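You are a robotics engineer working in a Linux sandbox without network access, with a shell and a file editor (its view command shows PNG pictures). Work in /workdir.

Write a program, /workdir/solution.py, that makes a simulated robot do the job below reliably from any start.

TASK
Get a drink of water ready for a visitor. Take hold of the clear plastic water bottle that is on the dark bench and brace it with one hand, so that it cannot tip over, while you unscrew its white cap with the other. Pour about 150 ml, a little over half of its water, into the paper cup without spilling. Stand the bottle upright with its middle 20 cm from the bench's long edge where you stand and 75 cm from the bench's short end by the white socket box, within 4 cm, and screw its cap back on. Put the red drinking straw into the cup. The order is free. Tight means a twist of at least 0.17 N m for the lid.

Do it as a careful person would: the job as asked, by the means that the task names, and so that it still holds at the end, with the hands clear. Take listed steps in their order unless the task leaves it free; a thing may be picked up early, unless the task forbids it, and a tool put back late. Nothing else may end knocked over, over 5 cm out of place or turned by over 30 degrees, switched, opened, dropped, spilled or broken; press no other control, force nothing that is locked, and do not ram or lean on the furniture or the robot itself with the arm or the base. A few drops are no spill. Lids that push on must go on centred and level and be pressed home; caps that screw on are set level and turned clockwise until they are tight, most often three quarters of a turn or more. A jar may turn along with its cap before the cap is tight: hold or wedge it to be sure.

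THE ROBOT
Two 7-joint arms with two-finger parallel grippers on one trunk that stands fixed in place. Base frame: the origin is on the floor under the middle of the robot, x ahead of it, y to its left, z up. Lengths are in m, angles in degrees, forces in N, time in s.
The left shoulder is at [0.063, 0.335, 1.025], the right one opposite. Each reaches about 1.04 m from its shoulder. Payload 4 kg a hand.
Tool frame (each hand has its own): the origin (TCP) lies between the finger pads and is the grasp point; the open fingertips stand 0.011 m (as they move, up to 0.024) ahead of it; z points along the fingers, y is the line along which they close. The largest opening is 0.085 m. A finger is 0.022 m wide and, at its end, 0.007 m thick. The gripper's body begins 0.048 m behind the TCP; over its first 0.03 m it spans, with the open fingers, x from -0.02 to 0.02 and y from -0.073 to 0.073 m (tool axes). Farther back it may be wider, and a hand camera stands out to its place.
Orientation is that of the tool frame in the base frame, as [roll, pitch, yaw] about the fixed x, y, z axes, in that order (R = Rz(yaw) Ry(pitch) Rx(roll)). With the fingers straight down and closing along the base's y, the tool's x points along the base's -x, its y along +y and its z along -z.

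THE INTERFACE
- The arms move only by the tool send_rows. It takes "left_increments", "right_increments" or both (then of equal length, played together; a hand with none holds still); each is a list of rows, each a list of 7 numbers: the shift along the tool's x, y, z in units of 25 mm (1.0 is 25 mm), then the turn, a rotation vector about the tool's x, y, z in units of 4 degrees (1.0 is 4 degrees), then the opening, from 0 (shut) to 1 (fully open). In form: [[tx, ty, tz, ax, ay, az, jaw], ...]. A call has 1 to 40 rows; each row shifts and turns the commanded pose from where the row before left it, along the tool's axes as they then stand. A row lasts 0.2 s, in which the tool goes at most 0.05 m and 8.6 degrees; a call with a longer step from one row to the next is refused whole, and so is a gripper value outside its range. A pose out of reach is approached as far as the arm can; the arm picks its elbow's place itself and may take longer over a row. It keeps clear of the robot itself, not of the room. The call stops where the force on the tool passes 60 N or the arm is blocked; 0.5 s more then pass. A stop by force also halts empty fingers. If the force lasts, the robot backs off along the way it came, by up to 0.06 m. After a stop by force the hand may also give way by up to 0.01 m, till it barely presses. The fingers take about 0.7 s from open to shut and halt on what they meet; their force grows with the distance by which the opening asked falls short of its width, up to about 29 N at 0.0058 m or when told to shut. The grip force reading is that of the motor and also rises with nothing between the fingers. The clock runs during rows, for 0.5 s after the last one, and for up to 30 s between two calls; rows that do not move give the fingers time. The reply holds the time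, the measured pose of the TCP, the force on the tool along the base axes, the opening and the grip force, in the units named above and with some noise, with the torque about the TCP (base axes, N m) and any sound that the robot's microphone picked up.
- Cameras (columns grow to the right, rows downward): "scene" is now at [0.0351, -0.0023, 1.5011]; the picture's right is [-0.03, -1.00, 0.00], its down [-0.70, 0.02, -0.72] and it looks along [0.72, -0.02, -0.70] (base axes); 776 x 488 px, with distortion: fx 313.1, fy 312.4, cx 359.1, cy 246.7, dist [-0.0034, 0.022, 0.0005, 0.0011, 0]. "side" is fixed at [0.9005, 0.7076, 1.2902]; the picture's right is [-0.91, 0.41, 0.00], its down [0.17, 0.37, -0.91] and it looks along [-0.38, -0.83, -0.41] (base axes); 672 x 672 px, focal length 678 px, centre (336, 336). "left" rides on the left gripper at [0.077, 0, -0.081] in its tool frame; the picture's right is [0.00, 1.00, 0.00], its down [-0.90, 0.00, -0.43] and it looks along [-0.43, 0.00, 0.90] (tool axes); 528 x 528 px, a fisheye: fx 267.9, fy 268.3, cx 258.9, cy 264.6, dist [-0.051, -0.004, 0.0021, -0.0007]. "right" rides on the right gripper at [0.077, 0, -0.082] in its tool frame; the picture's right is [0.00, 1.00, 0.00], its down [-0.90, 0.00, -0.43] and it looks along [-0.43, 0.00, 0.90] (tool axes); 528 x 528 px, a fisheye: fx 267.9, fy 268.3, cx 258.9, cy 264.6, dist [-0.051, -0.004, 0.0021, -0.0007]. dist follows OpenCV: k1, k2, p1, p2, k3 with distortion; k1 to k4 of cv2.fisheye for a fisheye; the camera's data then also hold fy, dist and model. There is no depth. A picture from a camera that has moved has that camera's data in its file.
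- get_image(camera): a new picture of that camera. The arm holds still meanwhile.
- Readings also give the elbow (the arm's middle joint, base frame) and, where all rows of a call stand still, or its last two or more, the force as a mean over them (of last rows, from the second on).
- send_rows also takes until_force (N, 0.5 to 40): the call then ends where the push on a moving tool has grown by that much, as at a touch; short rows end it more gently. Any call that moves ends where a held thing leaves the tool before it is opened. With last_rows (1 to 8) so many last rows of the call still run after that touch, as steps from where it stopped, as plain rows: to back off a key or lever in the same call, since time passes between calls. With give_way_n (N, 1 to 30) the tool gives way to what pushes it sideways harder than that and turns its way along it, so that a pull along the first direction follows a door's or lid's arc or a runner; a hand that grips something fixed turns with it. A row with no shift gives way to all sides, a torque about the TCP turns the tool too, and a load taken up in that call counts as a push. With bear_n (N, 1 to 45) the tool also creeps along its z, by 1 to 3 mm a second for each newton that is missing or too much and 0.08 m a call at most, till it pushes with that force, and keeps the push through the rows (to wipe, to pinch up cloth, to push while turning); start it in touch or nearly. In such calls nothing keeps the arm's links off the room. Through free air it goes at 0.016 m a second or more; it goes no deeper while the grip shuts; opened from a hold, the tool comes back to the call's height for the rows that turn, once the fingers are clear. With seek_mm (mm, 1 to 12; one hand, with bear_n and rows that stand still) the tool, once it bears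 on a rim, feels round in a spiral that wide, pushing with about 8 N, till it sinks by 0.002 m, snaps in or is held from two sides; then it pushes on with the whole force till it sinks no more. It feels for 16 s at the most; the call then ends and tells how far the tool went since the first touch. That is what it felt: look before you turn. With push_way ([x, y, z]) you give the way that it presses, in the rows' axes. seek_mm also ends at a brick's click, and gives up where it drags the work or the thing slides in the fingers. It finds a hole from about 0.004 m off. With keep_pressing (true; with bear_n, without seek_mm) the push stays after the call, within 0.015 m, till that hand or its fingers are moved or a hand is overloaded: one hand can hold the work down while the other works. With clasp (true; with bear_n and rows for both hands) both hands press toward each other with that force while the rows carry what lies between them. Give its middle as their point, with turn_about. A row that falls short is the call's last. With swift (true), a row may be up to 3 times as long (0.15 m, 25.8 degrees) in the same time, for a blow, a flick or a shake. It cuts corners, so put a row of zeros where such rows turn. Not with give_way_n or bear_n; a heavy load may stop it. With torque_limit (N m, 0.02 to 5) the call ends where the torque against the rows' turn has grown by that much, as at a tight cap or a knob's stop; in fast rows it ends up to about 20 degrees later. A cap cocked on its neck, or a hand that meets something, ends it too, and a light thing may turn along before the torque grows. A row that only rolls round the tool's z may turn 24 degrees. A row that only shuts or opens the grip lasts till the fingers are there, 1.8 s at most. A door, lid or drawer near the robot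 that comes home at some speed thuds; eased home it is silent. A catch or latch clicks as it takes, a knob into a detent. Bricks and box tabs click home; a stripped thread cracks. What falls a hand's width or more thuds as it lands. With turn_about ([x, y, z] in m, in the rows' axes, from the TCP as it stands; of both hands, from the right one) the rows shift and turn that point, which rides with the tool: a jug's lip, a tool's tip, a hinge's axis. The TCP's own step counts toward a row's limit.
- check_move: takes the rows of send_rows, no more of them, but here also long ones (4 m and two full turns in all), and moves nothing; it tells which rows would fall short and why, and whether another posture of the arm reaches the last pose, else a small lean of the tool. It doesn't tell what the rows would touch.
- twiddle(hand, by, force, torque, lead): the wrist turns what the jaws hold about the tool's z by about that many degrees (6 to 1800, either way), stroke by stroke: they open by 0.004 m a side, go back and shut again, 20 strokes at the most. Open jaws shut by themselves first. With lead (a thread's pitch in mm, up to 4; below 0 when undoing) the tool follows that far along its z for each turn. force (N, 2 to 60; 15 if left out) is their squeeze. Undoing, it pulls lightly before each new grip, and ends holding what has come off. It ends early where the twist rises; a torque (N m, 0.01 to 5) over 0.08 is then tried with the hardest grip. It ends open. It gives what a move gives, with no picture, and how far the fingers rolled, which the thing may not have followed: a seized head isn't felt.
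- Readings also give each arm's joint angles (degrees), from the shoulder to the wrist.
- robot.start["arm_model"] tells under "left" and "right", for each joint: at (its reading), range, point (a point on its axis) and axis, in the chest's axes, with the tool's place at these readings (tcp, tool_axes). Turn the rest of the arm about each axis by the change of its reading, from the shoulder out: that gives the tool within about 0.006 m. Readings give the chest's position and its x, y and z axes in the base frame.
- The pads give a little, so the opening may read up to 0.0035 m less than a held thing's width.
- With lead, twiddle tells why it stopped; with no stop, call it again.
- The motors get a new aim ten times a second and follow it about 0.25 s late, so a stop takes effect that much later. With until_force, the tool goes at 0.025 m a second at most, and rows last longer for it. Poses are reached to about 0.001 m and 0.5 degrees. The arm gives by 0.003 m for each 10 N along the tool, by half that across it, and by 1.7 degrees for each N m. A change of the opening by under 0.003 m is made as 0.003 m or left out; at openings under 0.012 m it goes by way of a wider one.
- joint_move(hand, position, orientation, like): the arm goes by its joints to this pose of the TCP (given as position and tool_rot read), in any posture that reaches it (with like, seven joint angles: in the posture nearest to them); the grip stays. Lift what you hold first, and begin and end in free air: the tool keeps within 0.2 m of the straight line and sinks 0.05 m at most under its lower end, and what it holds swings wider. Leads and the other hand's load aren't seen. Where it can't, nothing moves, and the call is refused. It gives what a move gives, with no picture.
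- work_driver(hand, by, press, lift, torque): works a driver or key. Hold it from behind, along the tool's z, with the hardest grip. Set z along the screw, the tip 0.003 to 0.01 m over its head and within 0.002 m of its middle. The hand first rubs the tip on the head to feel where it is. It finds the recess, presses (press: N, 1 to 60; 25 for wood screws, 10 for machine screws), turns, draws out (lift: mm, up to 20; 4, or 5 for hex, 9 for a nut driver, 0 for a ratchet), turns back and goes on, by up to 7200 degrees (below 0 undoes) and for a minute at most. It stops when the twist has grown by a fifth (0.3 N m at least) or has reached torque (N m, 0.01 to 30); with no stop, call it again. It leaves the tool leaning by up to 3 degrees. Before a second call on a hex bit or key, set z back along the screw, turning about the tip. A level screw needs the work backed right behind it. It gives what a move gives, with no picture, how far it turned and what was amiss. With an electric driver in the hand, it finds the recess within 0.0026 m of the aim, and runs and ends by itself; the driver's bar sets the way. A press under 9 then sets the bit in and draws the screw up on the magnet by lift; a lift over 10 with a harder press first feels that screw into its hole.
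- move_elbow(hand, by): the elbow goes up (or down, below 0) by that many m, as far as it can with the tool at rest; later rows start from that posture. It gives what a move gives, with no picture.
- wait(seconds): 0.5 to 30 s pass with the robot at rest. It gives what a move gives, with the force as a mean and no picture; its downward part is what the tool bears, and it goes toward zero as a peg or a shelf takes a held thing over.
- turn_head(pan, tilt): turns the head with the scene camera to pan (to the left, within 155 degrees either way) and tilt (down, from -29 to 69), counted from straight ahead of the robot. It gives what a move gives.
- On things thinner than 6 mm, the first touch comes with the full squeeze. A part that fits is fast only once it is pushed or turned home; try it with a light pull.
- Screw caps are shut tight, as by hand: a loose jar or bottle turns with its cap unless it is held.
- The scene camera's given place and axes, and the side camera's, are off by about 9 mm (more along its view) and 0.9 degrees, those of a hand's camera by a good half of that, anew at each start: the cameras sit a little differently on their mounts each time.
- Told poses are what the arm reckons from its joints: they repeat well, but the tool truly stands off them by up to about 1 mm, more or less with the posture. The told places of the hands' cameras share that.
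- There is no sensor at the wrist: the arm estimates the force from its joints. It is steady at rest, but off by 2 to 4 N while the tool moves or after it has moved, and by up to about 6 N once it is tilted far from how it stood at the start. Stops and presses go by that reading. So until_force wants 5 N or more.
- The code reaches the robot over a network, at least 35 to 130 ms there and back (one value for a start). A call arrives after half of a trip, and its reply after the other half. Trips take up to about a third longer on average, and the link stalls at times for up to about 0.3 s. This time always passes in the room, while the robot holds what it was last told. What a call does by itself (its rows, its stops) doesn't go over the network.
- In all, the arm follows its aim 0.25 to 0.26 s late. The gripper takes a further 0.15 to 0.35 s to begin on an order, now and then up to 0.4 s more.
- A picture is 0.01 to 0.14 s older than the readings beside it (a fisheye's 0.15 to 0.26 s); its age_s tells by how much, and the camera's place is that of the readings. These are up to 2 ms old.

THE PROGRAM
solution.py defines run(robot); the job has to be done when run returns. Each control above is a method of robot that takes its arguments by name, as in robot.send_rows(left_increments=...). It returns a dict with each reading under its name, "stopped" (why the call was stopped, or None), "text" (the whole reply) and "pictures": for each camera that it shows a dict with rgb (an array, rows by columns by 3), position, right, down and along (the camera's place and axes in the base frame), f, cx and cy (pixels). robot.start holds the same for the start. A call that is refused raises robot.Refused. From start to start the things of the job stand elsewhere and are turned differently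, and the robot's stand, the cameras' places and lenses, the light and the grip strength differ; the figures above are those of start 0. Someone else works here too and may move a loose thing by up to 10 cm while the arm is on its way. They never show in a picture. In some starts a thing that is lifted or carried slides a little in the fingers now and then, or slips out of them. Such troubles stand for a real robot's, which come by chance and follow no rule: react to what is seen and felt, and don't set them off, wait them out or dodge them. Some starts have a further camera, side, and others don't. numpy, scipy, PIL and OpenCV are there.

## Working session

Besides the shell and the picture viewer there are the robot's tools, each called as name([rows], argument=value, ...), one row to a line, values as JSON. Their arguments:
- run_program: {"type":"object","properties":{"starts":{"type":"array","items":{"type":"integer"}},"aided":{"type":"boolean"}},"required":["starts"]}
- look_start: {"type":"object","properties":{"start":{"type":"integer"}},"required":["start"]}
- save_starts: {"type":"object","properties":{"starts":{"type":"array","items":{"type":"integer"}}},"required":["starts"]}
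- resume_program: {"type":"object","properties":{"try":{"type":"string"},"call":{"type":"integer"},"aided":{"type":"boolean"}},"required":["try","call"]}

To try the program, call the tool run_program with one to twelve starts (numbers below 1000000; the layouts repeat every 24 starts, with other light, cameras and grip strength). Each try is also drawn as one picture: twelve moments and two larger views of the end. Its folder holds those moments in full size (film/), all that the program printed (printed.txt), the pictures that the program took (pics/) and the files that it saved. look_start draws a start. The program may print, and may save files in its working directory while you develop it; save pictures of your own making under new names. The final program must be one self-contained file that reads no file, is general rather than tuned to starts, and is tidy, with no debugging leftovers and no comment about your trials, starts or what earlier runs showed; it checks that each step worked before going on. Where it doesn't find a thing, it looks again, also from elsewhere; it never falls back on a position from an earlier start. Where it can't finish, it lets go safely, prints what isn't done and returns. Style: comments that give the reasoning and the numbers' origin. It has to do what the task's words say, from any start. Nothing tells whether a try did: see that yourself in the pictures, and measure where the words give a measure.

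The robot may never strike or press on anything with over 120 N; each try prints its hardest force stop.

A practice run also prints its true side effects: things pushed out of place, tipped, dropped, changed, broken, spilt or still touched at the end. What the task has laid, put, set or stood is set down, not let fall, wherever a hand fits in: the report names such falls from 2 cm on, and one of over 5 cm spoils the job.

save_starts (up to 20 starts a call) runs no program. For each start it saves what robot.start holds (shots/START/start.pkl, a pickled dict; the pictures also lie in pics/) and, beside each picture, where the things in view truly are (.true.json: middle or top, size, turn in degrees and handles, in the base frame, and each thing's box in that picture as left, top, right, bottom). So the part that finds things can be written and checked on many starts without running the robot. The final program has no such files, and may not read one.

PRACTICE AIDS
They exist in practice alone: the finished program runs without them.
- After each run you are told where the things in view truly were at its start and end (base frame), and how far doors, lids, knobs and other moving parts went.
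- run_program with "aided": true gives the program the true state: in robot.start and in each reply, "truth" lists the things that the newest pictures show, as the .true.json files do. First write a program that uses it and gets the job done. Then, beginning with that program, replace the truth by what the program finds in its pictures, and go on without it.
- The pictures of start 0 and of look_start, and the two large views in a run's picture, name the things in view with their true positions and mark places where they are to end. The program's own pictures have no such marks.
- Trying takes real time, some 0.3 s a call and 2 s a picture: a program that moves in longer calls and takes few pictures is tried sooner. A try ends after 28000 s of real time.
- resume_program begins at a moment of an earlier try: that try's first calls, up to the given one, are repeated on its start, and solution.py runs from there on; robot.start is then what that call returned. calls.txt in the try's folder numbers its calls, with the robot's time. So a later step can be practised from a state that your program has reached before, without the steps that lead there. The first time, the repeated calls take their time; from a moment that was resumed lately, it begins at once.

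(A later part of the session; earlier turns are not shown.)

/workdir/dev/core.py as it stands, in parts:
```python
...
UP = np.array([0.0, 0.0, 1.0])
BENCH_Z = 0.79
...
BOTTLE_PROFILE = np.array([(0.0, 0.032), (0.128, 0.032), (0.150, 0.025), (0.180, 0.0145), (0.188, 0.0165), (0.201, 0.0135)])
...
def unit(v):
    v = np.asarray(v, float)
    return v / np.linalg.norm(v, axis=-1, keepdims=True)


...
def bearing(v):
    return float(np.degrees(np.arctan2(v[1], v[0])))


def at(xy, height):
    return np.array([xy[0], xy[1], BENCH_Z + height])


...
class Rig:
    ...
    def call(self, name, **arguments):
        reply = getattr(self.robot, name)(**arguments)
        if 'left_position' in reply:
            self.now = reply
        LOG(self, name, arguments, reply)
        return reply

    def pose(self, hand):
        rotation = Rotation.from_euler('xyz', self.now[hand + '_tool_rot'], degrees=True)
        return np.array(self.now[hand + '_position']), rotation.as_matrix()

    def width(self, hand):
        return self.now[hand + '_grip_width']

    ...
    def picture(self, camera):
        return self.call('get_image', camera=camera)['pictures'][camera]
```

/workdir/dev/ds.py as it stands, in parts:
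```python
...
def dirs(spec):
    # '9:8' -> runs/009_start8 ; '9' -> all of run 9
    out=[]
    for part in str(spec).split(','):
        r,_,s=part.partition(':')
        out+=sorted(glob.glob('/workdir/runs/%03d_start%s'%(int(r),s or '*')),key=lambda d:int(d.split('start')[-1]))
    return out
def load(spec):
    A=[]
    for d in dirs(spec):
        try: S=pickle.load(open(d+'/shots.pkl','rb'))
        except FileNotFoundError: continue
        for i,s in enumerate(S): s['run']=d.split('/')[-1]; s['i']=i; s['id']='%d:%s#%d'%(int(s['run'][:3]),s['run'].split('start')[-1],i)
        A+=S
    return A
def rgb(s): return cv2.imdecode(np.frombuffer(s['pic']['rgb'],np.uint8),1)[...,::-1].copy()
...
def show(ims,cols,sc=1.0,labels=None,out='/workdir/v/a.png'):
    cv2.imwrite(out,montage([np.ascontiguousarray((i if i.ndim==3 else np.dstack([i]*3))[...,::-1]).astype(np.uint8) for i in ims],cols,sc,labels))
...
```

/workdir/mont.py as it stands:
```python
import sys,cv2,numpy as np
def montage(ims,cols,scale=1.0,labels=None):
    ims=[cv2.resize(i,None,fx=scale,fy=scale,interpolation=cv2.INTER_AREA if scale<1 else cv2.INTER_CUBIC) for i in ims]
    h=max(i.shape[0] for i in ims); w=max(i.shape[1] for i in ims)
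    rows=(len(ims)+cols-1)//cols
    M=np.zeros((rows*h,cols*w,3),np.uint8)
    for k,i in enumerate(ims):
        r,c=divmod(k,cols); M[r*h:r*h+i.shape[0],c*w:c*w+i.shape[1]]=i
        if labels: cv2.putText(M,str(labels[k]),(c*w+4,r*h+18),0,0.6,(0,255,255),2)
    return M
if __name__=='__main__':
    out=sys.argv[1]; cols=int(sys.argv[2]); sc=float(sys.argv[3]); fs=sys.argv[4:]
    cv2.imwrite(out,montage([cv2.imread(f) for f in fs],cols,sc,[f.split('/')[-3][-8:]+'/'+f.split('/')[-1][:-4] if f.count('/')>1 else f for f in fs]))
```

run_program(starts=[7,10,11,12,13,14,15,16], aided=true)

```text
start 7: the program ran to its end; ended at 280 s after 147 calls; force stops 0; side effects: none; picture: runs/014_start7/film.png
truly, at the start (base frame, m): water bottle middle [0.928, -0.161, 0.89], turned -47.0 degrees; paper cup middle [0.891, -0.303, 0.846], turned 3.0 degrees; demo bench top [1.04, 0.04, 0.79], turned -90.0 degrees; drinking straw middle [0.76, 0.087, 0.793], turned 0.0 degrees
truly, at the end (base frame, m): water bottle middle [0.87, 0.11, 0.89], turned -18.0 degrees; paper cup middle [0.891, -0.303, 0.846], turned 3.0 degrees; demo bench top [1.04, 0.04, 0.79], turned -90.0 degrees; drinking straw middle [0.866, -0.284, 0.892], turned -127.0 degrees; lid middle [0.87, 0.11, 0.988], turned -107.0 degrees; hex key middle [0.97, -0.08, 0.792], turned -10.0 degrees; sponge middle [0.96, -0.42, 0.806]; locating pin middle [0.998, 0.003, 0.845], turned -90.0 degrees; locating pin middle [0.998, 0.021, 0.845], turned -90.0 degrees; flag cloth middle [1.026, -0.558, 0.968], its own corners [[0.985, -0.573, 0.949], [1.06, -0.535, 0.889], [1.067, -0.623, 0.94], [0.988, -0.57, 1.05]], 37% lying open; locating pin middle [0.998, 0.039, 0.845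], turned -90.0 degrees; small checkered flag middle [0.984, -0.577, 0.937], turned 90.0 degrees; pin block middle [0.98, 0.03, 0.803], turned -90.0 degrees
truly, parts that move: kitchen scale tare button slides from 0 (shut) to 2 (open) mm: -0 at the start, -0 to -0 on the way, -0 at the end; button slides from 0 (shut) to 2 (open) mm: -0 at the start, -0 to -0 on the way, -0 at the end; turntable plate turns from 0 (shut) to 360 (open) degrees: 0 at the start, 0 to 0 on the way, 0 at the end
solution.py:380: UserWarning: Gimbal lock detected. Setting third angle to zero since it is not possible to uniquely determine all angles.
  job.survey(); job.take_bottle()

start 10: the program ran to its end; ended at 277 s after 147 calls; force stops 0; side effects: none; picture: runs/014_start10/film.png
truly, at the start (base frame, m): water bottle middle [0.724, -0.061, 0.89], turned 72.0 degrees; paper cup middle [0.793, -0.354, 0.846], turned -104.0 degrees; demo bench top [1.04, 0.09, 0.79], turned -90.0 degrees; drinking straw middle [0.76, 0.137, 0.793], turned 0.0 degrees; lid middle [0.724, -0.061, 0.988], turned 72.0 degrees
truly, at the end (base frame, m): water bottle middle [0.871, 0.161, 0.89], turned 94.0 degrees; paper cup middle [0.793, -0.354, 0.846], turned -104.0 degrees; demo bench top [1.04, 0.09, 0.79], turned -90.0 degrees; drinking straw middle [0.77, -0.333, 0.892], turned -132.0 degrees; sponge middle [0.96, -0.37, 0.806]; small checkered flag middle [0.984, -0.527, 0.937], turned 90.0 degrees; flag cloth middle [1.026, -0.509, 0.968], its own corners [[0.985, -0.523, 0.949], [1.059, -0.485, 0.889], [1.066, -0.573, 0.94], [0.988, -0.52, 1.05]], 37% lying open
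truly, parts that move: turntable plate turns from 0 (shut) to 360 (open) degrees: 0 at the start, 0 to 0 on the way, 0 at the end; kitchen scale tare button slides from 0 (shut) to 2 (open) mm: -0 at the start, -0 to -0 on the way, -0 at the end; button slides from 0 (shut) to 2 (open) mm: -0 at the start, -0 to -0 on the way, -0 at the end
solution.py:380: UserWarning: Gimbal lock detected. Setting third angle to zero since it is not possible to uniquely determine all angles.
  job.survey(); job.take_bottle()

start 11: the program ran to its end; ended at 270 s after 147 calls; force stops 0; side effects: none; picture: runs/014_start11/film.png
truly, at the start (base frame, m): water bottle middle [0.876, -0.149, 0.89], turned -96.0 degrees; paper cup middle [0.7, -0.326, 0.846], turned -15.0 degrees; demo bench top [0.99, 0.09, 0.79], turned -90.0 degrees; drinking straw middle [0.71, 0.137, 0.793], turned 0.0 degrees
truly, at the end (base frame, m): water bottle middle [0.821, 0.16, 0.89], turned -73.0 degrees; paper cup middle [0.7, -0.326, 0.846], turned -15.0 degrees; demo bench top [0.99, 0.09, 0.79], turned -90.0 degrees; drinking straw middle [0.679, -0.303, 0.892], turned -139.0 degrees
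truly, parts that move: button slides from 0 (shut) to 2 (open) mm: -0 at the start, -0 to -0 on the way, -0 at the end; turntable plate turns from 0 (shut) to 360 (open) degrees: 0 at the start, 0 to 0 on the way, 0 at the end; kitchen scale tare button slides from 0 (shut) to 2 (open) mm: -0 at the start, -0 to -0 on the way, -0 at the end
solution.py:380: UserWarning: Gimbal lock detected. Setting third angle to zero since it is not possible to uniquely determine all angles.
  job.survey(); job.take_bottle()

start 12: the program ran to its end; ended at 265 s after 145 calls; force stops 0; side effects: none; picture: runs/014_start12/film.png
truly, at the start (base frame, m): water bottle middle [0.874, 0.003, 0.89], turned -79.0 degrees; paper cup middle [0.733, -0.294, 0.846], turned -97.0 degrees; demo bench top [1.04, 0.09, 0.79], turned -90.0 degrees; drinking straw middle [0.76, 0.137, 0.793], turned 0.0 degrees
truly, at the end (base frame, m): water bottle middle [0.871, 0.161, 0.89], turned -75.0 degrees; paper cup middle [0.733, -0.294, 0.846], turned -97.0 degrees; demo bench top [1.04, 0.09, 0.79], turned -90.0 degrees; drinking straw middle [0.746, -0.323, 0.892], turned -128.0 degrees
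truly, parts that move: button slides from 0 (shut) to 2 (open) mm: -0 at the start, -0 to -0 on the way, -0 at the end; turntable plate turns from 0 (shut) to 360 (open) degrees: 0 at the start, 0 to 0 on the way, 0 at the end; kitchen scale tare button slides from 0 (shut) to 2 (open) mm: -0 at the start, -0 to -0 on the way, -0 at the end
solution.py:380: UserWarning: Gimbal lock detected. Setting third angle to zero since it is not possible to uniquely determine all angles.
  job.survey(); job.take_bottle()

start 13: the program ran to its end; ended at 278 s after 145 calls; force stops 0; side effects: none; picture: runs/014_start13/film.png
truly, at the start (base frame, m): water bottle middle [0.842, 0.097, 0.89], turned -46.0 degrees; paper cup middle [0.792, -0.215, 0.846], turned -170.0 degrees; demo bench top [1.04, 0.09, 0.79], turned -90.0 degrees; drinking straw middle [0.76, 0.137, 0.793], turned 0.0 degrees
truly, at the end (base frame, m): water bottle middle [0.87, 0.161, 0.89], turned -44.0 degrees; paper cup middle [0.792, -0.215, 0.846], turned -170.0 degrees; demo bench top [1.04, 0.09, 0.79], turned -90.0 degrees; drinking straw middle [0.818, -0.196, 0.892], turned -133.0 degrees; lid middle [0.87, 0.161, 0.989], turned 69.0 degrees
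truly, parts that move: kitchen scale tare button slides from 0 (shut) to 2 (open) mm: -0 at the start, -0 to -0 on the way, -0 at the end; button slides from 0 (shut) to 2 (open) mm: -0 at the start, -0 to -0 on the way, -0 at the end; turntable plate turns from 0 (shut) to 360 (open) degrees: 0 at the start, 0 to 0 on the way, 0 at the end
solution.py:380: UserWarning: Gimbal lock detected. Setting third angle to zero since it is not possible to uniquely determine all angles.
  job.survey(); job.take_bottle()

start 14: the program ran to its end; ended at 269 s after 145 calls; force stops 0; side effects: none; picture: runs/014_start14/film.png
truly, at the start (base frame, m): water bottle middle [0.702, -0.101, 0.89], turned -49.0 degrees; paper cup middle [0.818, -0.266, 0.846], turned 34.0 degrees; demo bench top [1.04, 0.04, 0.79], turned -90.0 degrees; drinking straw middle [0.76, 0.087, 0.793], turned 0.0 degrees; lid middle [0.702, -0.101, 0.988], turned -49.0 degrees
truly, at the end (base frame, m): water bottle middle [0.872, 0.11, 0.89], turned -18.0 degrees; paper cup middle [0.818, -0.266, 0.846], turned 34.0 degrees; demo bench top [1.04, 0.04, 0.79], turned -90.0 degrees; drinking straw middle [0.791, -0.25, 0.892], turned -117.0 degrees; lid middle [0.872, 0.11, 0.988], turned -109.0 degrees; hex key middle [0.97, -0.08, 0.792], turned -10.0 degrees
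truly, parts that move: kitchen scale tare button slides from 0 (shut) to 2 (open) mm: -0 at the start, -0 to -0 on the way, -0 at the end; turntable plate turns from 0 (shut) to 360 (open) degrees: 0 at the start, 0 to 0 on the way, 0 at the end; button slides from 0 (shut) to 2 (open) mm: -0 at the start, -0 to -0 on the way, -0 at the end
solution.py:380: UserWarning: Gimbal lock detected. Setting third angle to zero since it is not possible to uniquely determine all angles.
  job.survey(); job.take_bottle()

start 15: the program crashed; ended at 234 s after 116 calls; force stops 0; side effects: none; picture: runs/014_start15/film.png
truly, at the start (base frame, m): water bottle middle [0.898, -0.117, 0.89], turned 153.0 degrees; paper cup middle [0.663, -0.096, 0.846], turned 3.0 degrees; demo bench top [0.99, 0.09, 0.79], turned -90.0 degrees; drinking straw middle [0.71, 0.137, 0.793], turned 0.0 degrees
truly, at the end (base frame, m): water bottle middle [0.821, 0.161, 0.89], turned 139.0 degrees; paper cup middle [0.663, -0.096, 0.846], turned 3.0 degrees; demo bench top [0.99, 0.09, 0.79], turned -90.0 degrees; drinking straw middle [0.71, 0.137, 0.793], turned 0.0 degrees; lid middle [0.821, 0.161, 0.989], turned 49.0 degrees; locating pin middle [0.948, 0.107, 0.845], turned -90.0 degrees; locating pin middle [0.948, 0.089, 0.845], turned -90.0 degrees; locating pin middle [0.948, 0.071, 0.845], turned -90.0 degrees; locating pin middle [0.948, 0.053, 0.845], turned -90.0 degrees; pin block middle [0.93, 0.08, 0.803], turned -90.0 degrees; flag desk stand middle [0.925, 0.21, 0.806], turned -90.0 degrees; hex key middle [0.92, -0.03, 0.792], turned -10.0 degrees; flag desk stand middle [0.93, 0.3, 0.806], turned -90.0 degrees
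truly, parts that move: turntable plate turns from 0 (shut) to 360 (open) degrees: 0 at the start, 0 to 0 on the way, 0 at the end; button slides from 0 (shut) to 2 (open) mm: -0 at the start, -0 to -0 on the way, -0 at the end; kitchen scale tare button slides from 0 (shut) to 2 (open) mm: -0 at the start, -0 to -0 on the way, -0 at the end
solution.py:380: UserWarning: Gimbal lock detected. Setting third angle to zero since it is not possible to uniquely determine all angles.
  job.survey(); job.take_bottle()
Traceback (most recent call last):
  File "solution.py", line 390, in run
    spot = np.array([0.5, -0.55, 1.2]); r.swing('right', (spot, aim(bearing(at(job.cup, 0) - spot) + 15, 30)))
                                        ~~~~~~~^^^^^^^^^^^^^^^^^^^^^^^^^^^^^^^^^^^^^^^^^^^^^^^^^^^^^^^^^^^^^^^
  File "solution.py", line 161, in swing
    self.call('joint_move', hand=hand, position=pose[0].tolist(), like=posture(hand, pose, wrist)[0],
    ~~~~~~~~~^^^^^^^^^^^^^^^^^^^^^^^^^^^^^^^^^^^^^^^^^^^^^^^^^^^^^^^^^^^^^^^^^^^^^^^^^^^^^^^^^^^^^^^^
  File "solution.py", line 126, in call
    reply = getattr(self.robot, name)(**arguments)
Refused: it found no way there; nothing moved

start 16: the program ran to its end; ended at 269 s after 145 calls; force stops 0; side effects: none; picture: runs/014_start16/film.png
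truly, at the start (base frame, m): water bottle middle [0.901, 0.166, 0.89], turned -179.0 degrees; paper cup middle [0.755, -0.332, 0.846], turned -84.0 degrees; demo bench top [1.04, 0.14, 0.79], turned -90.0 degrees; drinking straw middle [0.76, 0.187, 0.793], turned 0.0 degrees
truly, at the end (base frame, m): water bottle middle [0.871, 0.211, 0.89], turned 179.0 degrees; paper cup middle [0.755, -0.332, 0.846], turned -84.0 degrees; demo bench top [1.04, 0.14, 0.79], turned -90.0 degrees; drinking straw middle [0.735, -0.308, 0.892], turned -142.0 degrees; small checkered flag middle [0.984, -0.477, 0.937], turned 90.0 degrees; flag cloth middle [1.026, -0.459, 0.968], its own corners [[0.985, -0.473, 0.949], [1.059, -0.435, 0.889], [1.066, -0.523, 0.94], [0.988, -0.47, 1.05]], 37% lying open; sponge middle [0.96, -0.32, 0.806]
truly, parts that move: kitchen scale tare button slides from 0 (shut) to 2 (open) mm: -0 at the start, -0 to -0 on the way, -0 at the end; button slides from 0 (shut) to 2 (open) mm: -0 at the start, -0 to -0 on the way, -0 at the end; turntable plate turns from 0 (shut) to 360 (open) degrees: 0 at the start, 0 to 0 on the way, 0 at the end
solution.py:380: UserWarning: Gimbal lock detected. Setting third angle to zero since it is not possible to uniquely determine all angles.
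  job.survey(); job.take_bottle()
```

```bash
cd /workdir; cat > dev/troubles.py <<'E'
import sys; sys.path.insert(0,'/workdir/dev')
from ds import *
from scipy.spatial.transform import Rotation
import itertools
def pose(now,h): return np.array(now[h+'_position']),Rotation.from_euler('xyz',now[h+'_tool_rot'],degrees=True).as_matrix()
A=load(sys.argv[1])
for run,S in itertools.groupby(A,key=lambda s:s['run']):
    S=list(S); last={}; out=[]
    for s in S:
        for name,hand,lo,hi in (('water bottle','right',0.04,0.068),('lid','left',0.02,0.036),('drinking straw','left',0.001,0.0075),('paper cup',None,0,0)):
            if name not in s['fresh']: continue
            c=np.array(s['truth'][name]['centre']); held=hand and lo<s['now'][hand+'_grip_width']<hi
            if name=='lid' and not held: last.pop(name,None); continue
            if held: p,R=pose(s['now'],hand); c=R.T@(c-p)
            if name in last and last[name][0]==held and np.linalg.norm(c-last[name][1])>0.005:
                out.append('%s %s #%d %s d=%s tilt %s'%(name[-6:],'SLID' if held else 'MOVED',s['i'],s['tag'],np.round((c-last[name][1])*1000).astype(int),s['truth'][name]['tilt']))
            last[name]=(held,c)
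    L=open('/workdir/runs/'+run+'/log.txt').read() if glob.glob('/workdir/runs/'+run+'/log.txt') else ''
    for l in L.split('\n'):
        if 'heard' in l or 'out of reach' in l: out.append(l[:22].strip()+' '+l[l.find(' w ')+15:][:90])
    print(run,'; '.join(out))
E
python3 dev/troubles.py 8,9,14; tail -8 runs/014_start15/log.txt | cut -c1-160; grep -h "straw plan" runs/014_*/log.txt | sed 's/np.float64//g' | cut -c1-70; grep -h joints runs/014_*/log.txt | awk '{print $6,$7}' | tr '\n' ' '
```

```text
008_start1 bottle SLID #9 carried d=[-6  0  0] tilt 2; lid SLID #50 strawnear d=[ -97  -79 -209] tilt 0; lid SLID #51 strawat d=[-25 -41 -52] tilt 0
009_start2 lid SLID #51 strawnear d=[ -63   57 -227] tilt 0; lid SLID #52 strawat d=[-15  33 -63] tilt 0
009_start3 lid SLID #51 strawnear d=[ -98  -80 -207] tilt 0; lid SLID #52 strawat d=[-24 -40 -52] tilt 0;  straw MOVED #60 strawdone d=[-24  17 -15] tilt 150
009_start4 lid SLID #51 strawnear d=[ -59   80 -223] tilt 0; lid SLID #52 strawat d=[-15  40 -55] tilt 0;  straw MOVED #60 strawdone d=[-1  1 -9] tilt 31
009_start5 lid SLID #51 strawnear d=[ -59   80 -223] tilt 0; lid SLID #52 strawat d=[-16  40 -58] tilt 0
009_start6 lid SLID #51 strawnear d=[ -96  -81 -207] tilt 0; lid SLID #52 strawat d=[-27 -39 -54] tilt 0
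009_start7 bottle MOVED #36 regripped d=[ 2  8 11] tilt 27;  straw MOVED #42 tight d=[8 0 0] tilt 90; bottle MOVED #47 placed d=[-30 -20  -2] tilt 0; lid SLID #50 strawnear d=[ -64  -53 -228] tilt 180; lid SLID #51 strawat d=[-16 -34 -60] tilt 180
009_start8 bottle SLID #21 lifted d=[-6  1 -1] tilt 0; bottle SLID #22 carried d=[-13  -1   6] tilt 24; bottle SLID #33 carried d=[ 4  0 -6] tilt 0; lid SLID #51 strawnear d=[ -95  -80 -210] tilt 0; lid SLID #52 strawat d=[-27 -40 -52] tilt 0;  straw MOVED #60 strawdone d=[-18  24 -15] tilt 149
009_start9 lid SLID #51 strawnear d=[ -99  -80 -209] tilt 0; lid SLID #52 strawat d=[-24 -41 -52] tilt 0;  straw MOVED #60 strawdone d=[  3  21 -15] tilt 149
014_start7 lid SLID #56 strawnear d=[ -98  -78 -209] tilt 0; lid SLID #57 strawat d=[-23 -42 -53] tilt 0
014_start10 lid SLID #56 strawnear d=[ -99  -81 -207] tilt 0; lid SLID #57 strawat d=[-25 -38 -54] tilt 0
014_start11 bottle SLID #9 carried d=[-13   1  -1] tilt 4; bottle SLID #22 carried d=[-6 -1  0] tilt 3; lid SLID #56 strawnear d=[ -98  -78 -209] tilt 0; lid SLID #57 strawat d=[-25 -42 -53] tilt 0;  straw MOVED #67 strawdone d=[ -2   1 -11] tilt 149
014_start12 bottle SLID #22 carried d=[-6  0  0] tilt 2; lid SLID #56 strawnear d=[ -96  -80 -210] tilt 0; lid SLID #57 strawat d=[-24 -39 -51] tilt 0;  straw MOVED #67 strawdone d=[  5 -14 -14] tilt 149
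014_start13 lid SLID #56 strawnear d=[ -96  -79 -209] tilt 0; lid SLID #57 strawat d=[-26 -40 -54] tilt 0
014_start14 lid SLID #56 strawnear d=[ -99  -80 -207] tilt 0; lid SLID #57 strawat d=[-23 -40 -55] tilt 0;  straw MOVED #67 strawdone d=[ -3   7 -12] tilt 150
014_start15 
014_start16 lid SLID #56 strawnear d=[ -93  -80 -207] tilt 0; lid SLID #57 strawat d=[-28 -40 -54] tilt 0;  straw MOVED #67 strawdone d=[-24  17 -15] tilt 149
   227.5 send_ro r [0.8208, 0.1602, 0.8837] q [33, 75, 1, 68, 0, -53, -1] F [-1.4, 3.8, -1.4] w 0.0552 11.2 
   pic 49 right down tle[0.821, 0.161, 0.891]/139.0/0 cup[0.663, -0.096, 0.846]/3.0/0 raw[0.71, 0.137, 0.793]/0.0/90 lid[0.821, 0.161, 0.989]/49.0/0
   229.1 send_ro r [0.8203, 0.1599, 0.8811] q [33, 75, 1, 68, 0, -53, -1] F [-0.7, 3.1, -3.1] w 0.0853 0.0 
   pic 50 right released tle[0.821, 0.161, 0.89]/139.0/0 cup[0.663, -0.096, 0.846]/3.0/0 raw[0.71, 0.137, 0.793]/0.0/90 lid[0.821, 0.161, 0.989]/49.0/0
   231.3 send_ro r [0.7356, 0.1051, 0.8817] q [33, 69, 0, 92, 0, -71, 0] F [0.4, 4.1, -2.5] w 0.0853 0.0 
   pic 51 right backed tle[0.821, 0.161, 0.89]/139.0/0 cup[0.663, -0.096, 0.846]/3.0/0 raw[0.71, 0.137, 0.793]/0.0/90 lid[0.821, 0.161, 0.989]/49.0/0
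   234.1 send_ro r [0.7356, 0.1056, 1.1315] q [33, 34, 0, 87, 0, -16, 0] F [0.4, 3.0, -2.3] w 0.0853 0.2 
   pic 52 right placed tle[0.821, 0.161, 0.89]/139.0/0 cup[0.663, -0.096, 0.846]/3.0/0 raw[0.71, 0.137, 0.793]/0.0/90 lid[0.821, 0.161, 0.989]/49.0/0
straw plan ('left', -1, 25, 0, (-43.01949545007446), 10, (0.0244507853
straw plan ('left', -1, 25, 0, (-45.70731936854426), 0, (0.02511345034
straw plan ('left', -1, 25, 0, (-42.83642356471701), 0, (0.02445078539
straw plan ('left', -1, 25, 0, (-36.66899282115172), 0, (0.02370151690
straw plan ('left', -1, 25, 0, (-38.17725074062408), 0, (0.02586199362
straw plan ('left', -1, 25, 0, (-43.60693578818159), 0, (0.02445078539
straw plan ('left', -1, 25, 0, (-37.29771573373378), 10, (0.0243705175
-0.5, -43.3, -61.9, -71.3, -44.6, -71.4, -1.3, -42.8, -1.1, -42.8, 2.2, -46.4, -61.4, -87.8, -46.2, -88.7, 0.9, -46.5, -0.1, -50.9, 1.2, -42.9, -60.2, -83.5, -45.3, -83.5, 0.0, -43.5, -0.2, -42.8, 2.2, -43.1, -56.9, -76.7, -41.6, -75.2, 0.9, -43.3, -0.3, -43.3, -0.8, -43.7, -61.6, -67.9, -44.5, -67.8, -1.6, -42.6, -1.8, -47.5, 2.3, -46.4, -57.7, -92.9, -43.7, -92.5, -0.2, -46.4, 0.0, -50.9, 0.5, -42.8, -61.3, -79.1, -44.5, -78.7, 0.2, -43.1, -1.0, -36.9, 1.2, -42.7, -57.4, -65.7, -41.4, -62.9, 0.6, -42.8, 0.3, -47.8, 
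```

```bash
cd /workdir; cat > dev/t1.py <<'E'
import sys; sys.path.insert(0,'/workdir/dev')
from ds import *
A=load('9,14')
S=[s for s in A if s['tag']=='survey' and s['cam']!='scene']
print(len(S), S[0]['pic'].keys(), {k:v for k,v in S[0]['pic'].items() if k!='rgb'})
for s in S[:32:3]: print(s['id'],s['cam'],np.round([s['pic'][k] for k in ('f','fy','cx','cy')],1),np.round(s['pic']['dist'],4), s['now'][s['cam']+'_grip_width'])
ims=[]
for s in S[0:32:5][:6]:
    im=rgb(s); ims.append(np.hstack([im[285:400,105:195],im[285:400,330:420]]))
show(ims,3,2.7,[s['id'] for s in S[0:32:5]])
E
python3 dev/t1.py
```

```text
32 dict_keys(['position', 'right', 'down', 'along', 'f', 'cx', 'cy', 'fy', 'dist', 'model', 'age_s', 'rgb']) {'position': array([0.5158, 0.3294, 1.3117]), 'right': array([-0.1727, -0.985 ,  0.0017]), 'down': array([-0.9279,  0.1621, -0.3359]), 'along': array([ 0.3306, -0.0595, -0.9419]), 'f': 267.9, 'cx': 258.9, 'cy': 264.6, 'fy': 268.3, 'dist': array([-0.051 , -0.004 ,  0.0021, -0.0007]), 'model': 'fisheye', 'age_s': 0.169}
9:2#0 left [267.9 268.3 258.9 264.6] [-0.051  -0.004   0.0021 -0.0007] 0.0851
9:3#1 right [267.9 268.3 258.9 264.6] [-0.051  -0.004   0.0021 -0.0007] 0.0853
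9:5#0 left [267.9 268.3 258.9 264.6] [-0.051  -0.004   0.0021 -0.0007] 0.0851
9:6#1 right [267.9 268.3 258.9 264.6] [-0.051  -0.004   0.0021 -0.0007] 0.0853
9:8#0 left [267.9 268.3 258.9 264.6] [-0.051  -0.004   0.0021 -0.0007] 0.0853
9:9#1 right [267.9 268.3 258.9 264.6] [-0.051  -0.004   0.0021 -0.0007] 0.0851
14:10#0 left [267.9 268.3 258.9 264.6] [-0.051  -0.004   0.0021 -0.0007] 0.0853
14:11#1 right [267.9 268.3 258.9 264.6] [-0.051  -0.004   0.0021 -0.0007] 0.0851
14:13#0 left [267.9 268.3 258.9 264.6] [-0.051  -0.004   0.0021 -0.0007] 0.0851
14:14#1 right [267.9 268.3 258.9 264.6] [-0.051  -0.004   0.0021 -0.0007] 0.0851
14:16#0 left [267.9 268.3 258.9 264.6] [-0.051  -0.004   0.0021 -0.0007] 0.0851
```

View /workdir/v/a.png

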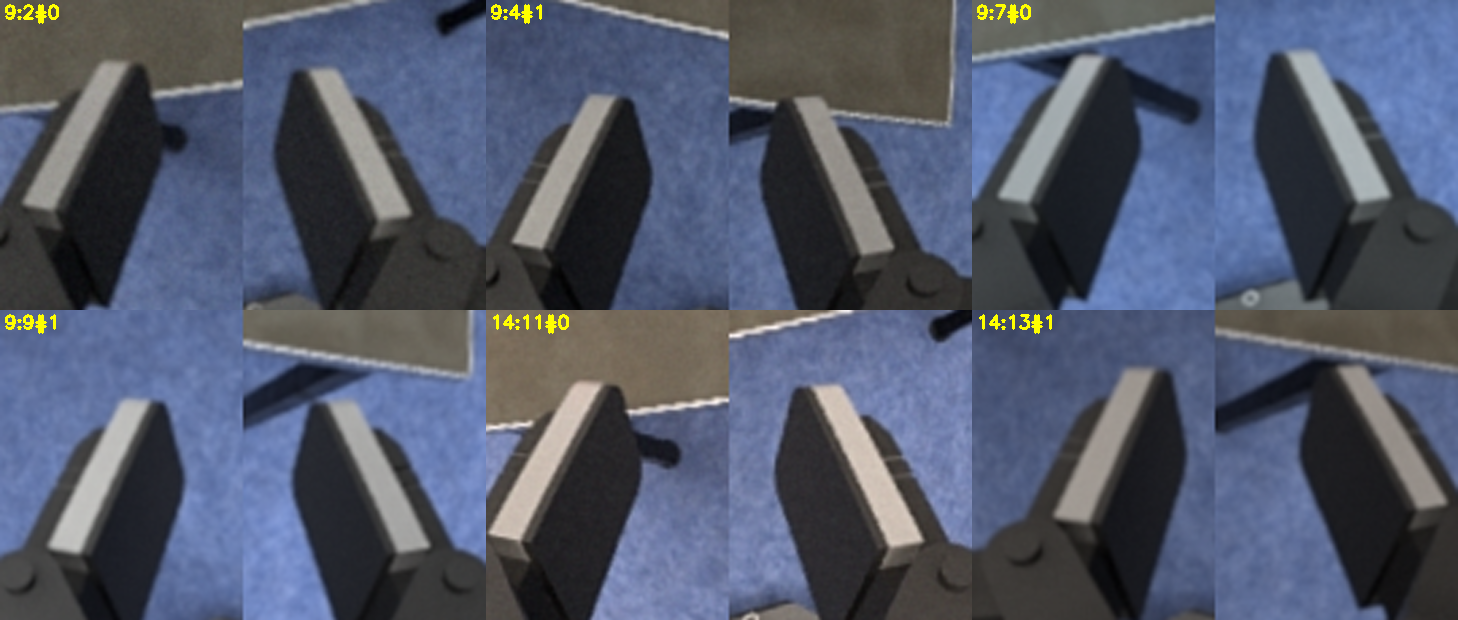

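```bash
cd /workdir; cat > dev/see0.py <<'E'
class View:
    def __init__(self, picture, tool, offset=np.zeros(3), balance=np.ones(3)):
        self.tool = tool
        self.axes = np.array([picture['right'], picture['down'], picture['along']])
        self.origin = np.array(picture['position']) + tool[1] @ offset
        self.lens = picture['f'], picture['fy'], picture['cx'], picture['cy'], np.array(picture['dist'])
        self.rgb = np.asarray(picture['rgb'], np.float32) * np.float32(balance)
        self.grey = self.rgb.mean(axis=2)

    def pixels(self, points):
        fx, fy, cx, cy, k = self.lens
        x, y, z = np.moveaxis((points - self.origin) @ self.axes.T, -1, 0)
        aside = np.hypot(x, y) + 1e-12
        angle = np.arctan2(aside, z)
        bent = angle * np.polyval([*k[::-1], 1], angle * angle) / aside
        outside = angle > np.radians(61)
        return np.where(outside, -9, cx + fx * bent * x), np.where(outside, -9, cy + fy * bent * y)

    def read(self, image, points):
        u, v = self.pixels(points)
        return ndimage.map_coordinates(image, [v, u], order=1, cval=np.nan)

    def from_tool(self, points):
        return self.tool[0] + points @ self.tool[1].T


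def search(score, centre, span, steps, rounds=4):
    centre, span = np.array(centre, float), np.array(span, float)
    steps = np.broadcast_to(steps, centre.shape)
    for _ in range(rounds):
        axes = [np.linspace(c - s, c + s, n) for c, s, n in zip(centre, span, steps)]
        grid = np.stack(np.meshgrid(*axes, indexing='ij'), -1).reshape(-1, len(centre))
        values = np.nan_to_num(score(grid), nan=-np.inf)
        centre = grid[np.argmax(values)]
        span, steps = 2 * span / (steps - 1), np.full(len(centre), 7)
    return centre, values.max()
E
cat > dev/lab.py <<'E'
import sys,time,itertools; sys.path.insert(0,'/workdir/dev')
from ds import *
exec(open('/workdir/dev/core.py').read())
exec(open('/workdir/dev/see0.py').read())
np.set_printoptions(precision=4, suppress=True, linewidth=200)
def tool(s,h=None):
    h=h or s['cam']; n=s['now']
    return np.array(n[h+'_position']),Rotation.from_euler('xyz',n[h+'_tool_rot'],degrees=True).as_matrix()
def T(s,name): return np.array(s['truth'][name]['centre'])
def draw(im,view,pts,col=(255,0,0),sc=1,r=0):
    u,v=view.pixels(np.asarray(pts).reshape(-1,3))
    for a,b in zip(u,v):
        if a>=0: cv2.circle(im,(int(round((a+0.5)*sc-0.5)),int(round((b+0.5)*sc-0.5))),r,col,-1)
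def starts():
    out=[]
    for k in range(40):
        st=pickle.load(open('/workdir/shots/%d/start.pkl'%k,'rb'))
        for cam in ('left','right'):
            out.append((k,cam,st['pictures'][cam],(np.array(st[cam+'_position']),Rotation.from_euler('xyz',st[cam+'_tool_rot'],degrees=True).as_matrix()),st[cam+'_grip_width']))
    return out
E
cat > dev/t2.py <<'E'
exec(open('/workdir/dev/lab.py').read())
def strips(y0,y1,z0,z1,e=0.0008):
    a,b=[],[]
    for s in (-1,1):
        for z in np.linspace(z0+0.002,z1-0.002,8):
            a+=[(0.011,s*(y0+e),z),(0.011,s*(y1-e),z)]; b+=[(0.011,s*(y0-e),z),(0.011,s*(y1+e),z)]
        for y in np.linspace(y0+0.0012,y1-0.0012,4):
            a+=[(0.011,s*y,z0+e),(0.011,s*y,z1-e)]; b+=[(0.011,s*y,z0-e),(0.011,s*y,z1+e)]
    return np.array(a),np.array(b)
def fit(v,g,full=True,c=np.zeros(3)):
    a,b=strips(*g); im=np.log(cv2.GaussianBlur(v.grey,(0,0),0.7)+10)
    sc=lambda o:(v.read(im,v.from_tool(a-o[:,None]))-v.read(im,v.from_tool(b-o[:,None]))).mean(1)
    return search(sc,c,[0.014]*3 if full else [0.002]*3,19 if full else 7)
V=[View(p,t) for k,cam,p,t,w in starts()]
g=np.array([0.0445,0.050,-0.026,0.011])
R=[fit(v,g) for v in V]; O=np.array([r[0] for r in R]); print(O.mean(0),O.std(0),np.median(O,0),np.percentile([r[1] for r in R],[0,10,50,100]))
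for it in range(3):
    # shape: strip width and length, by the summed contrast
    sub=range(0,80,5)
    for d in (np.array([-1,1,0,0])*0.0002,np.array([0,0,-1,1])*0.0003,np.array([1,1,0,0])*0.0005):
        vals=[np.mean([fit(V[i],g+k*d,False,O[i])[1] for i in sub]) for k in (-2,-1,0,1,2)]
        g=g+(np.argmax(vals)-2)*d; print(np.round(vals,3),g)
    R=[fit(v,g,False,o) for v,o in zip(V,O)]; O=np.array([r[0] for r in R]); print(O.mean(0),O.std(0),np.percentile([r[1] for r in R],[0,10,50,100]))
print(O[::2].mean(0),O[1::2].mean(0),np.abs(O).max(0))
E
time python3 dev/t2.py
```

```text
[-0.0001  0.0004  0.0006] [0.0041 0.0034 0.0057] [-0.0005  0.0005  0.0012] [0.4479 0.5628 0.6387 0.7499]
[0.562 0.613 0.631 0.615 0.567] [ 0.0445  0.05   -0.026   0.011 ]
[0.668 0.651 0.631 0.613 0.602] [ 0.0445  0.05   -0.0254  0.0104]
[0.651 0.661 0.668 0.67  0.67 ] [ 0.0455  0.051  -0.0254  0.0104]
[ 0.0012  0.0004 -0.0003] [0.0041 0.0034 0.0059] [0.4443 0.5998 0.6658 0.8124]
[0.579 0.641 0.67  0.664 0.622] [ 0.0455  0.051  -0.0254  0.0104]
[0.674 0.676 0.67  0.662 0.647] [ 0.0455  0.051  -0.0251  0.0101]
[0.677 0.678 0.676 0.67  0.662] [ 0.045   0.0505 -0.0251  0.0101]
[0.0005 0.0004 0.0005] [0.0041 0.0034 0.0058] [0.4404 0.6068 0.6723 0.81  ]
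[0.595 0.653 0.678 0.666 0.619] [ 0.045   0.0505 -0.0251  0.0101]
[0.678 0.681 0.678 0.669 0.658] [ 0.045   0.0505 -0.0248  0.0098]
[0.684 0.683 0.681 0.674 0.667] [ 0.044   0.0495 -0.0248  0.0098]
[-0.0008  0.0004  0.002 ] [0.004  0.0033 0.0057] [0.4386 0.6151 0.6779 0.813 ]
[-0.0012  0.0005  0.0009] [-0.0005  0.0004  0.0031] [0.012  0.0087 0.0165]
real	0m17.194s
user	0m16.432s
sys	0m0.401s
```

```bash
cd /workdir; cat >> dev/see0.py <<'E'


STRIP_X, STRIP_Y, STRIP_Z = 0.011, (0.045, 0.0505), (-0.0251, 0.0101)


def calibrate(picture, tool):
    view = View(picture, tool)
    along, across = np.linspace(*STRIP_Z, 12)[1:-1], np.linspace(*STRIP_Y, 6)[1:-1]
    rim = [(y, z, dy, 0) for y, dy in zip(STRIP_Y, (1, -1)) for z in along]
    rim += [(y, z, 0, dz) for z, dz in zip(STRIP_Z, (1, -1)) for y in across]
    rim = np.array([(STRIP_X, s * y, z, 0, s * dy, dz) for y, z, dy, dz in rim for s in (-1, 1)])
    inner, outer = rim[:, :3] + 0.0008 * rim[:, 3:], rim[:, :3] - 0.0008 * rim[:, 3:]
    light = np.log(cv2.GaussianBlur(view.grey, (0, 0), 0.7) + 10)

    def contrast(offsets):
        inside, outside = (view.read(light, view.from_tool(p - offsets[:, None])) for p in (inner, outer))
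        return (inside - outside).mean(axis=1)

    offset, quality = search(contrast, np.zeros(3), [0.018, 0.015, 0.022], (25, 21, 19))
    middle = view.from_tool(np.array([(STRIP_X, s * np.mean(STRIP_Y), z) for s in (-1, 1) for z in along]) - offset)
    colour = np.array([view.read(view.rgb[..., c], middle).mean() for c in range(3)])
    return offset, colour.mean() / colour, quality
E
cat >> dev/lab.py <<'E'
import os
_CF='/workdir/dev/cal.pkl'
CAL=pickle.load(open(_CF,'rb')) if os.path.exists(_CF) else {}
def views(spec,tags=None,cam=None):
    A=load(spec); out=[]; new=False
    for s in A:
        if s['tag']=='survey' and s['cam']!='scene' and (s['run'],s['cam']) not in CAL:
            CAL[s['run'],s['cam']]=calibrate(pic(s),tool(s)); new=True
    if new: pickle.dump(CAL,open(_CF,'wb'))
    for s in A:
        if s['cam']=='scene' or (cam and s['cam']!=cam): continue
        if tags and not any(s['tag']==t or (t.endswith('*') and s['tag'].startswith(t[:-1])) for t in tags.split()): continue
        yield s,View(pic(s),tool(s),*CAL[s['run'],s['cam']][:2])
def crop(v,point,half,size=240,im=None):
    u,w=v.pixels(np.array(point)); im=v.rgb if im is None else im
    M=np.array([[2*half/size,0,u-half],[0,2*half/size,w-half]])
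    return np.clip(cv2.warpAffine(im,M,(size,size),flags=cv2.INTER_CUBIC|cv2.WARP_INVERSE_MAP),0,255).astype(np.uint8)
def unroll(v,xy,r,hs,span=75,n=120):
    b=bearing(v.origin-at(xy,0)); a=np.radians(b+np.linspace(-span,span,n)); rr=np.broadcast_to(r,hs.shape)
    P=np.stack([xy[0]+rr[:,None]*np.cos(a),xy[1]+rr[:,None]*np.sin(a),BENCH_Z+hs[:,None]+0*a],-1)
    return np.nan_to_num(np.stack([v.read(v.rgb[...,c],P) for c in range(3)],-1))
E
cat > dev/t3.py <<'E'
exec(open('/workdir/dev/lab.py').read())
ims=[];lab=[]
L=list(views('9,14','survey',None))
for k,v in CAL.items(): pass
print(np.round([v[1] for v in CAL.values()],2).min(0),np.round([v[1] for v in CAL.values()],2).max(0),min(v[2] for v in CAL.values()))
for s,v in L[1::2][:16]:
    ims.append(crop(v,at(T(s,'water bottle'),0.13),60,180)); lab.append(s['id'])
for s,v in L[0::2][:8]:
    ims.append(crop(v,at(T(s,'water bottle'),0.13),60,180)); lab.append(s['id'])
for s,v in list(views('9,14','near'))[:8]:
    xy=T(s,'water bottle')[:2]; hs=np.linspace(0.17,0.08,180)
    ims.append(np.clip(unroll(v,xy,np.interp(hs,*BOTTLE_PROFILE.T),hs,n=180),0,255)); lab.append('')
show(ims,8,1,lab)
E
python3 dev/t3.py
```

```text
[0.94 0.98 0.97] [1.04 1.01 1.07] 0.6021467
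```

View /workdir/v/a.png

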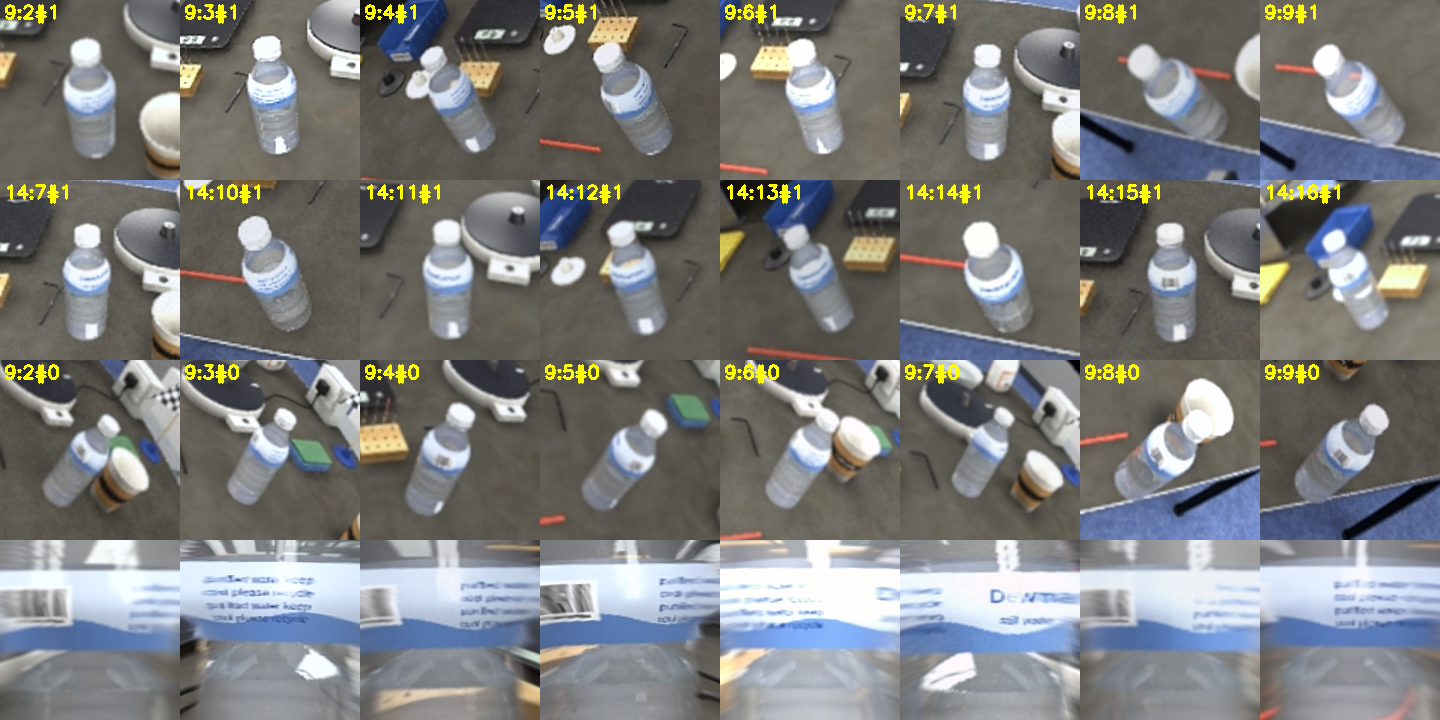

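```bash
cd /workdir; cat > dev/t4.py <<'E'
exec(open('/workdir/dev/lab.py').read())
# mean side view of the bottle, rectified on the vertical plane through its axis, facing the camera
def side(v,xy,hs,ws):
    f=unit((v.origin-at(xy,0))*[1,1,0]); r=np.cross(UP,f)
    P=at(xy,0)+hs[:,None,None]*UP+ws[None,:,None]*r
    return np.nan_to_num(np.stack([v.read(v.rgb[...,c],P) for c in range(3)],-1))
hs=np.arange(0.22,-0.02,-0.0004); ws=np.arange(-0.05,0.05,0.0004)
ims=[]
for tag in ('near','backed'):
    I=[side(v,T(s,'water bottle'),hs,ws) for s,v in views('14',tag)]
    ims.append(np.clip(np.mean(I,0),0,255))
L=list(views('14:12','open tilt87','right'))
out=np.hstack(ims+[np.pad(np.clip(v.rgb[:,60:470],0,255),((0,len(hs)-528),(0,0),(0,0))) for s,v in L])
show([out],1,1.15)
E
python3 dev/t4.py
```

```text
(no output)
```

View /workdir/v/a.png

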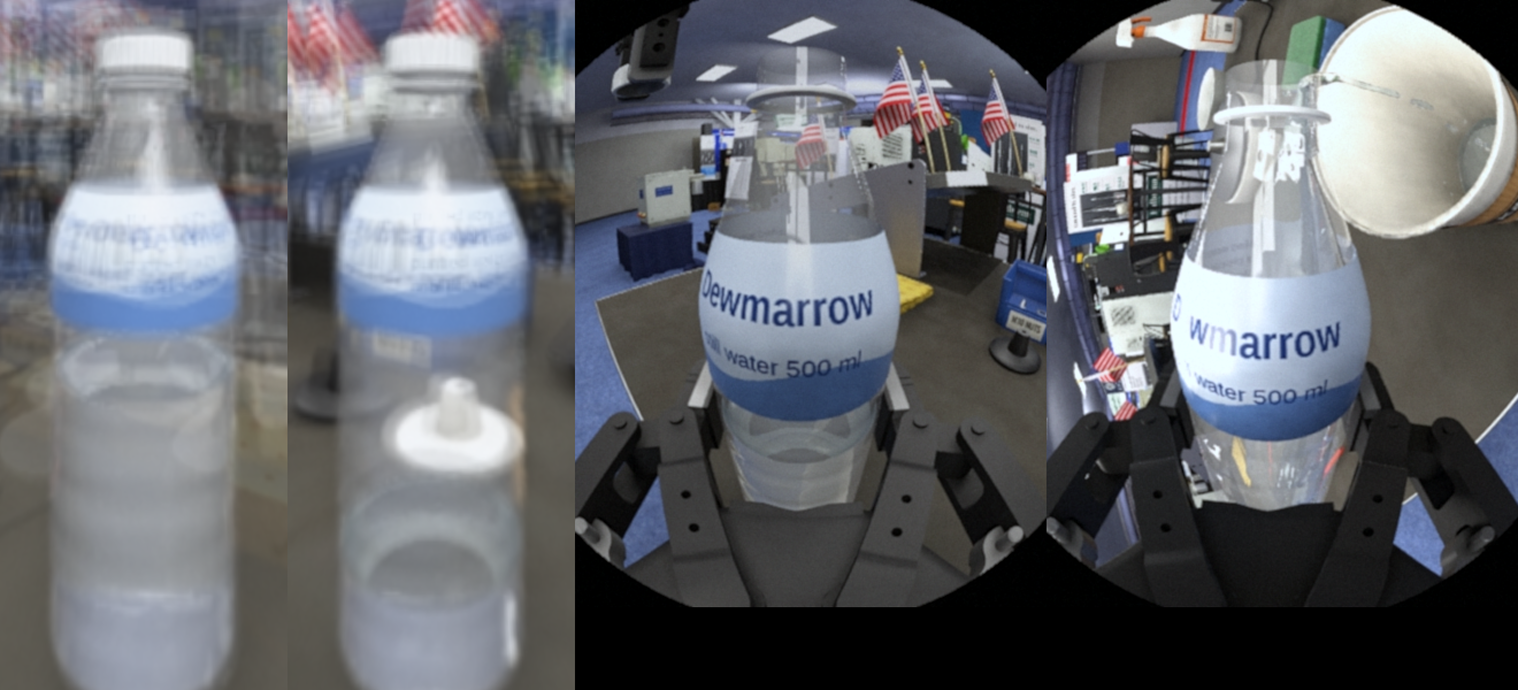

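```bash
cd /workdir; cat > dev/t5.py <<'E'
exec(open('/workdir/dev/lab.py').read())
L=[(s,v) for s,v in views('9,14','high mid near around held regripped backed released open','right') if s['truth']['water bottle']['tilt']<1 and not s['run'].startswith('009_start7')]
print(len(L))
def edge(L,feat,hs,rs,span=55,e=0.0007,ridge=False):
    out=np.zeros((len(hs),len(rs)))
    for s,v in L:
        c=T(s,'water bottle'); base=c-0.1005*UP
        b=bearing(v.origin-c); a=np.radians(b+np.linspace(-span,span,21))
        P=base+hs[:,None,None,None]*UP+rs[None,:,None,None]*np.stack([np.cos(a),np.sin(a),0*a],-1)
        im=feat(v)
        d=v.read(im,P)-0.5*(v.read(im,P+e*UP)+v.read(im,P-e*UP)) if ridge else v.read(im,P+e*UP)-v.read(im,P-e*UP)
        out+=np.nan_to_num(d).mean(-1)
    out/=len(L); i,j=np.unravel_index(np.argmax(out),out.shape); return round(hs[i],4),round(rs[j],4),round(out[i,j],3)
blue=lambda v:(v.rgb[...,2]-v.rgb[...,0])/(v.grey+30)
lum=lambda v:np.log(v.grey+20)
sub=lambda tags:[x for x in L if x[0]['tag'] in tags.split()]
for name,LL in (('all',L),('far',sub('high mid near backed')),('hand',sub('around held regripped released open'))):
    print(name,'band',edge(LL,blue,np.arange(0.108,0.12,0.0003),np.arange(0.028,0.036,0.0003)),
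      'top',edge(LL,lambda v:-lum(v),np.arange(0.15,0.16,0.0003),np.arange(0.02,0.031,0.0003)))
print('ring',edge(sub('open'),lum,np.arange(0.18,0.192,0.0003),np.arange(0.013,0.02,0.0003),80,0.002,True))
C=sub('high mid near around held regripped backed released')
print('capbottom',edge(C,lum,np.arange(0.186,0.196,0.0003),np.arange(0.013,0.02,0.0003),70))
print('captop',edge(sub('around held regripped released'),lambda v:-lum(v),np.arange(0.198,0.208,0.0003),np.arange(0.013,0.02,0.0003),70))
# silhouette radius against height
for h in (0.116,0.125,0.13,0.135,0.14,0.145,0.15,0.153,0.197):
    rs=np.arange(0.012,0.036,0.0002); out=0
    for s,v in sub('near backed around held'):
        c=T(s,'water bottle'); c=c+(h-0.1005)*UP; f=(v.origin-c)*[1,1,0]; d=np.linalg.norm(f); f/=d; w=np.cross(UP,f)
        for sg in (-1,1):
            P=lambda r:c+(r*r/d)[:,None]*f+sg*(r*np.sqrt(1-(r/d)**2))[:,None]*w
            im=lum(v)+blue(v); out=out+np.nan_to_num(v.read(im,P(rs-0.0006))-v.read(im,P(rs+0.0006)))
    print(h,round(rs[np.argmax(out)],4),end='; ')
print(); print(L[0][0]['truth']['water bottle'],L[0][0]['truth']['lid'],L[0][0]['truth']['paper cup'])
E
python3 dev/t5.py
```

```text
172
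all band (np.float64(0.1143), np.float64(0.0307), np.float64(0.155)) top (np.float64(0.156), np.float64(0.0236), np.float64(0.204))
far band (np.float64(0.1155), np.float64(0.0313), np.float64(0.107)) top (np.float64(0.1563), np.float64(0.0236), np.float64(0.106))
hand band (np.float64(0.1131), np.float64(0.0298), np.float64(0.185)) top (np.float64(0.156), np.float64(0.0236), np.float64(0.249))
ring (np.float64(0.1908), np.float64(0.013), np.float64(0.251))
capbottom (np.float64(0.1899), np.float64(0.0139), np.float64(0.191))
captop (np.float64(0.2076), np.float64(0.0133), np.float64(0.209))
0.116 0.0332; 0.125 0.0324; 0.13 0.0326; 0.135 0.0324; 0.14 0.0316; 0.145 0.0304; 0.15 0.0284; 0.153 0.0262; 0.197 0.0164; 
{'name': 'water bottle', 'centre': [0.816, -0.132, 0.89], 'size': [0.064, 0.064, 0.201], 'yaw': 70.0, 'tilt': 0, 'foot_top_z': [0.79, 0.991]} {'name': 'lid', 'centre': [0.816, -0.132, 0.988], 'size': [0.032, 0.032, 0.012], 'yaw': 70.0, 'tilt': 0, 'foot_top_z': [0.982, 0.994]} {'name': 'paper cup', 'centre': [0.798, -0.246, 0.846], 'size': [0.09, 0.088, 0.112], 'yaw': 114.0, 'tilt': 0, 'foot_top_z': [0.79, 0.902]}
```

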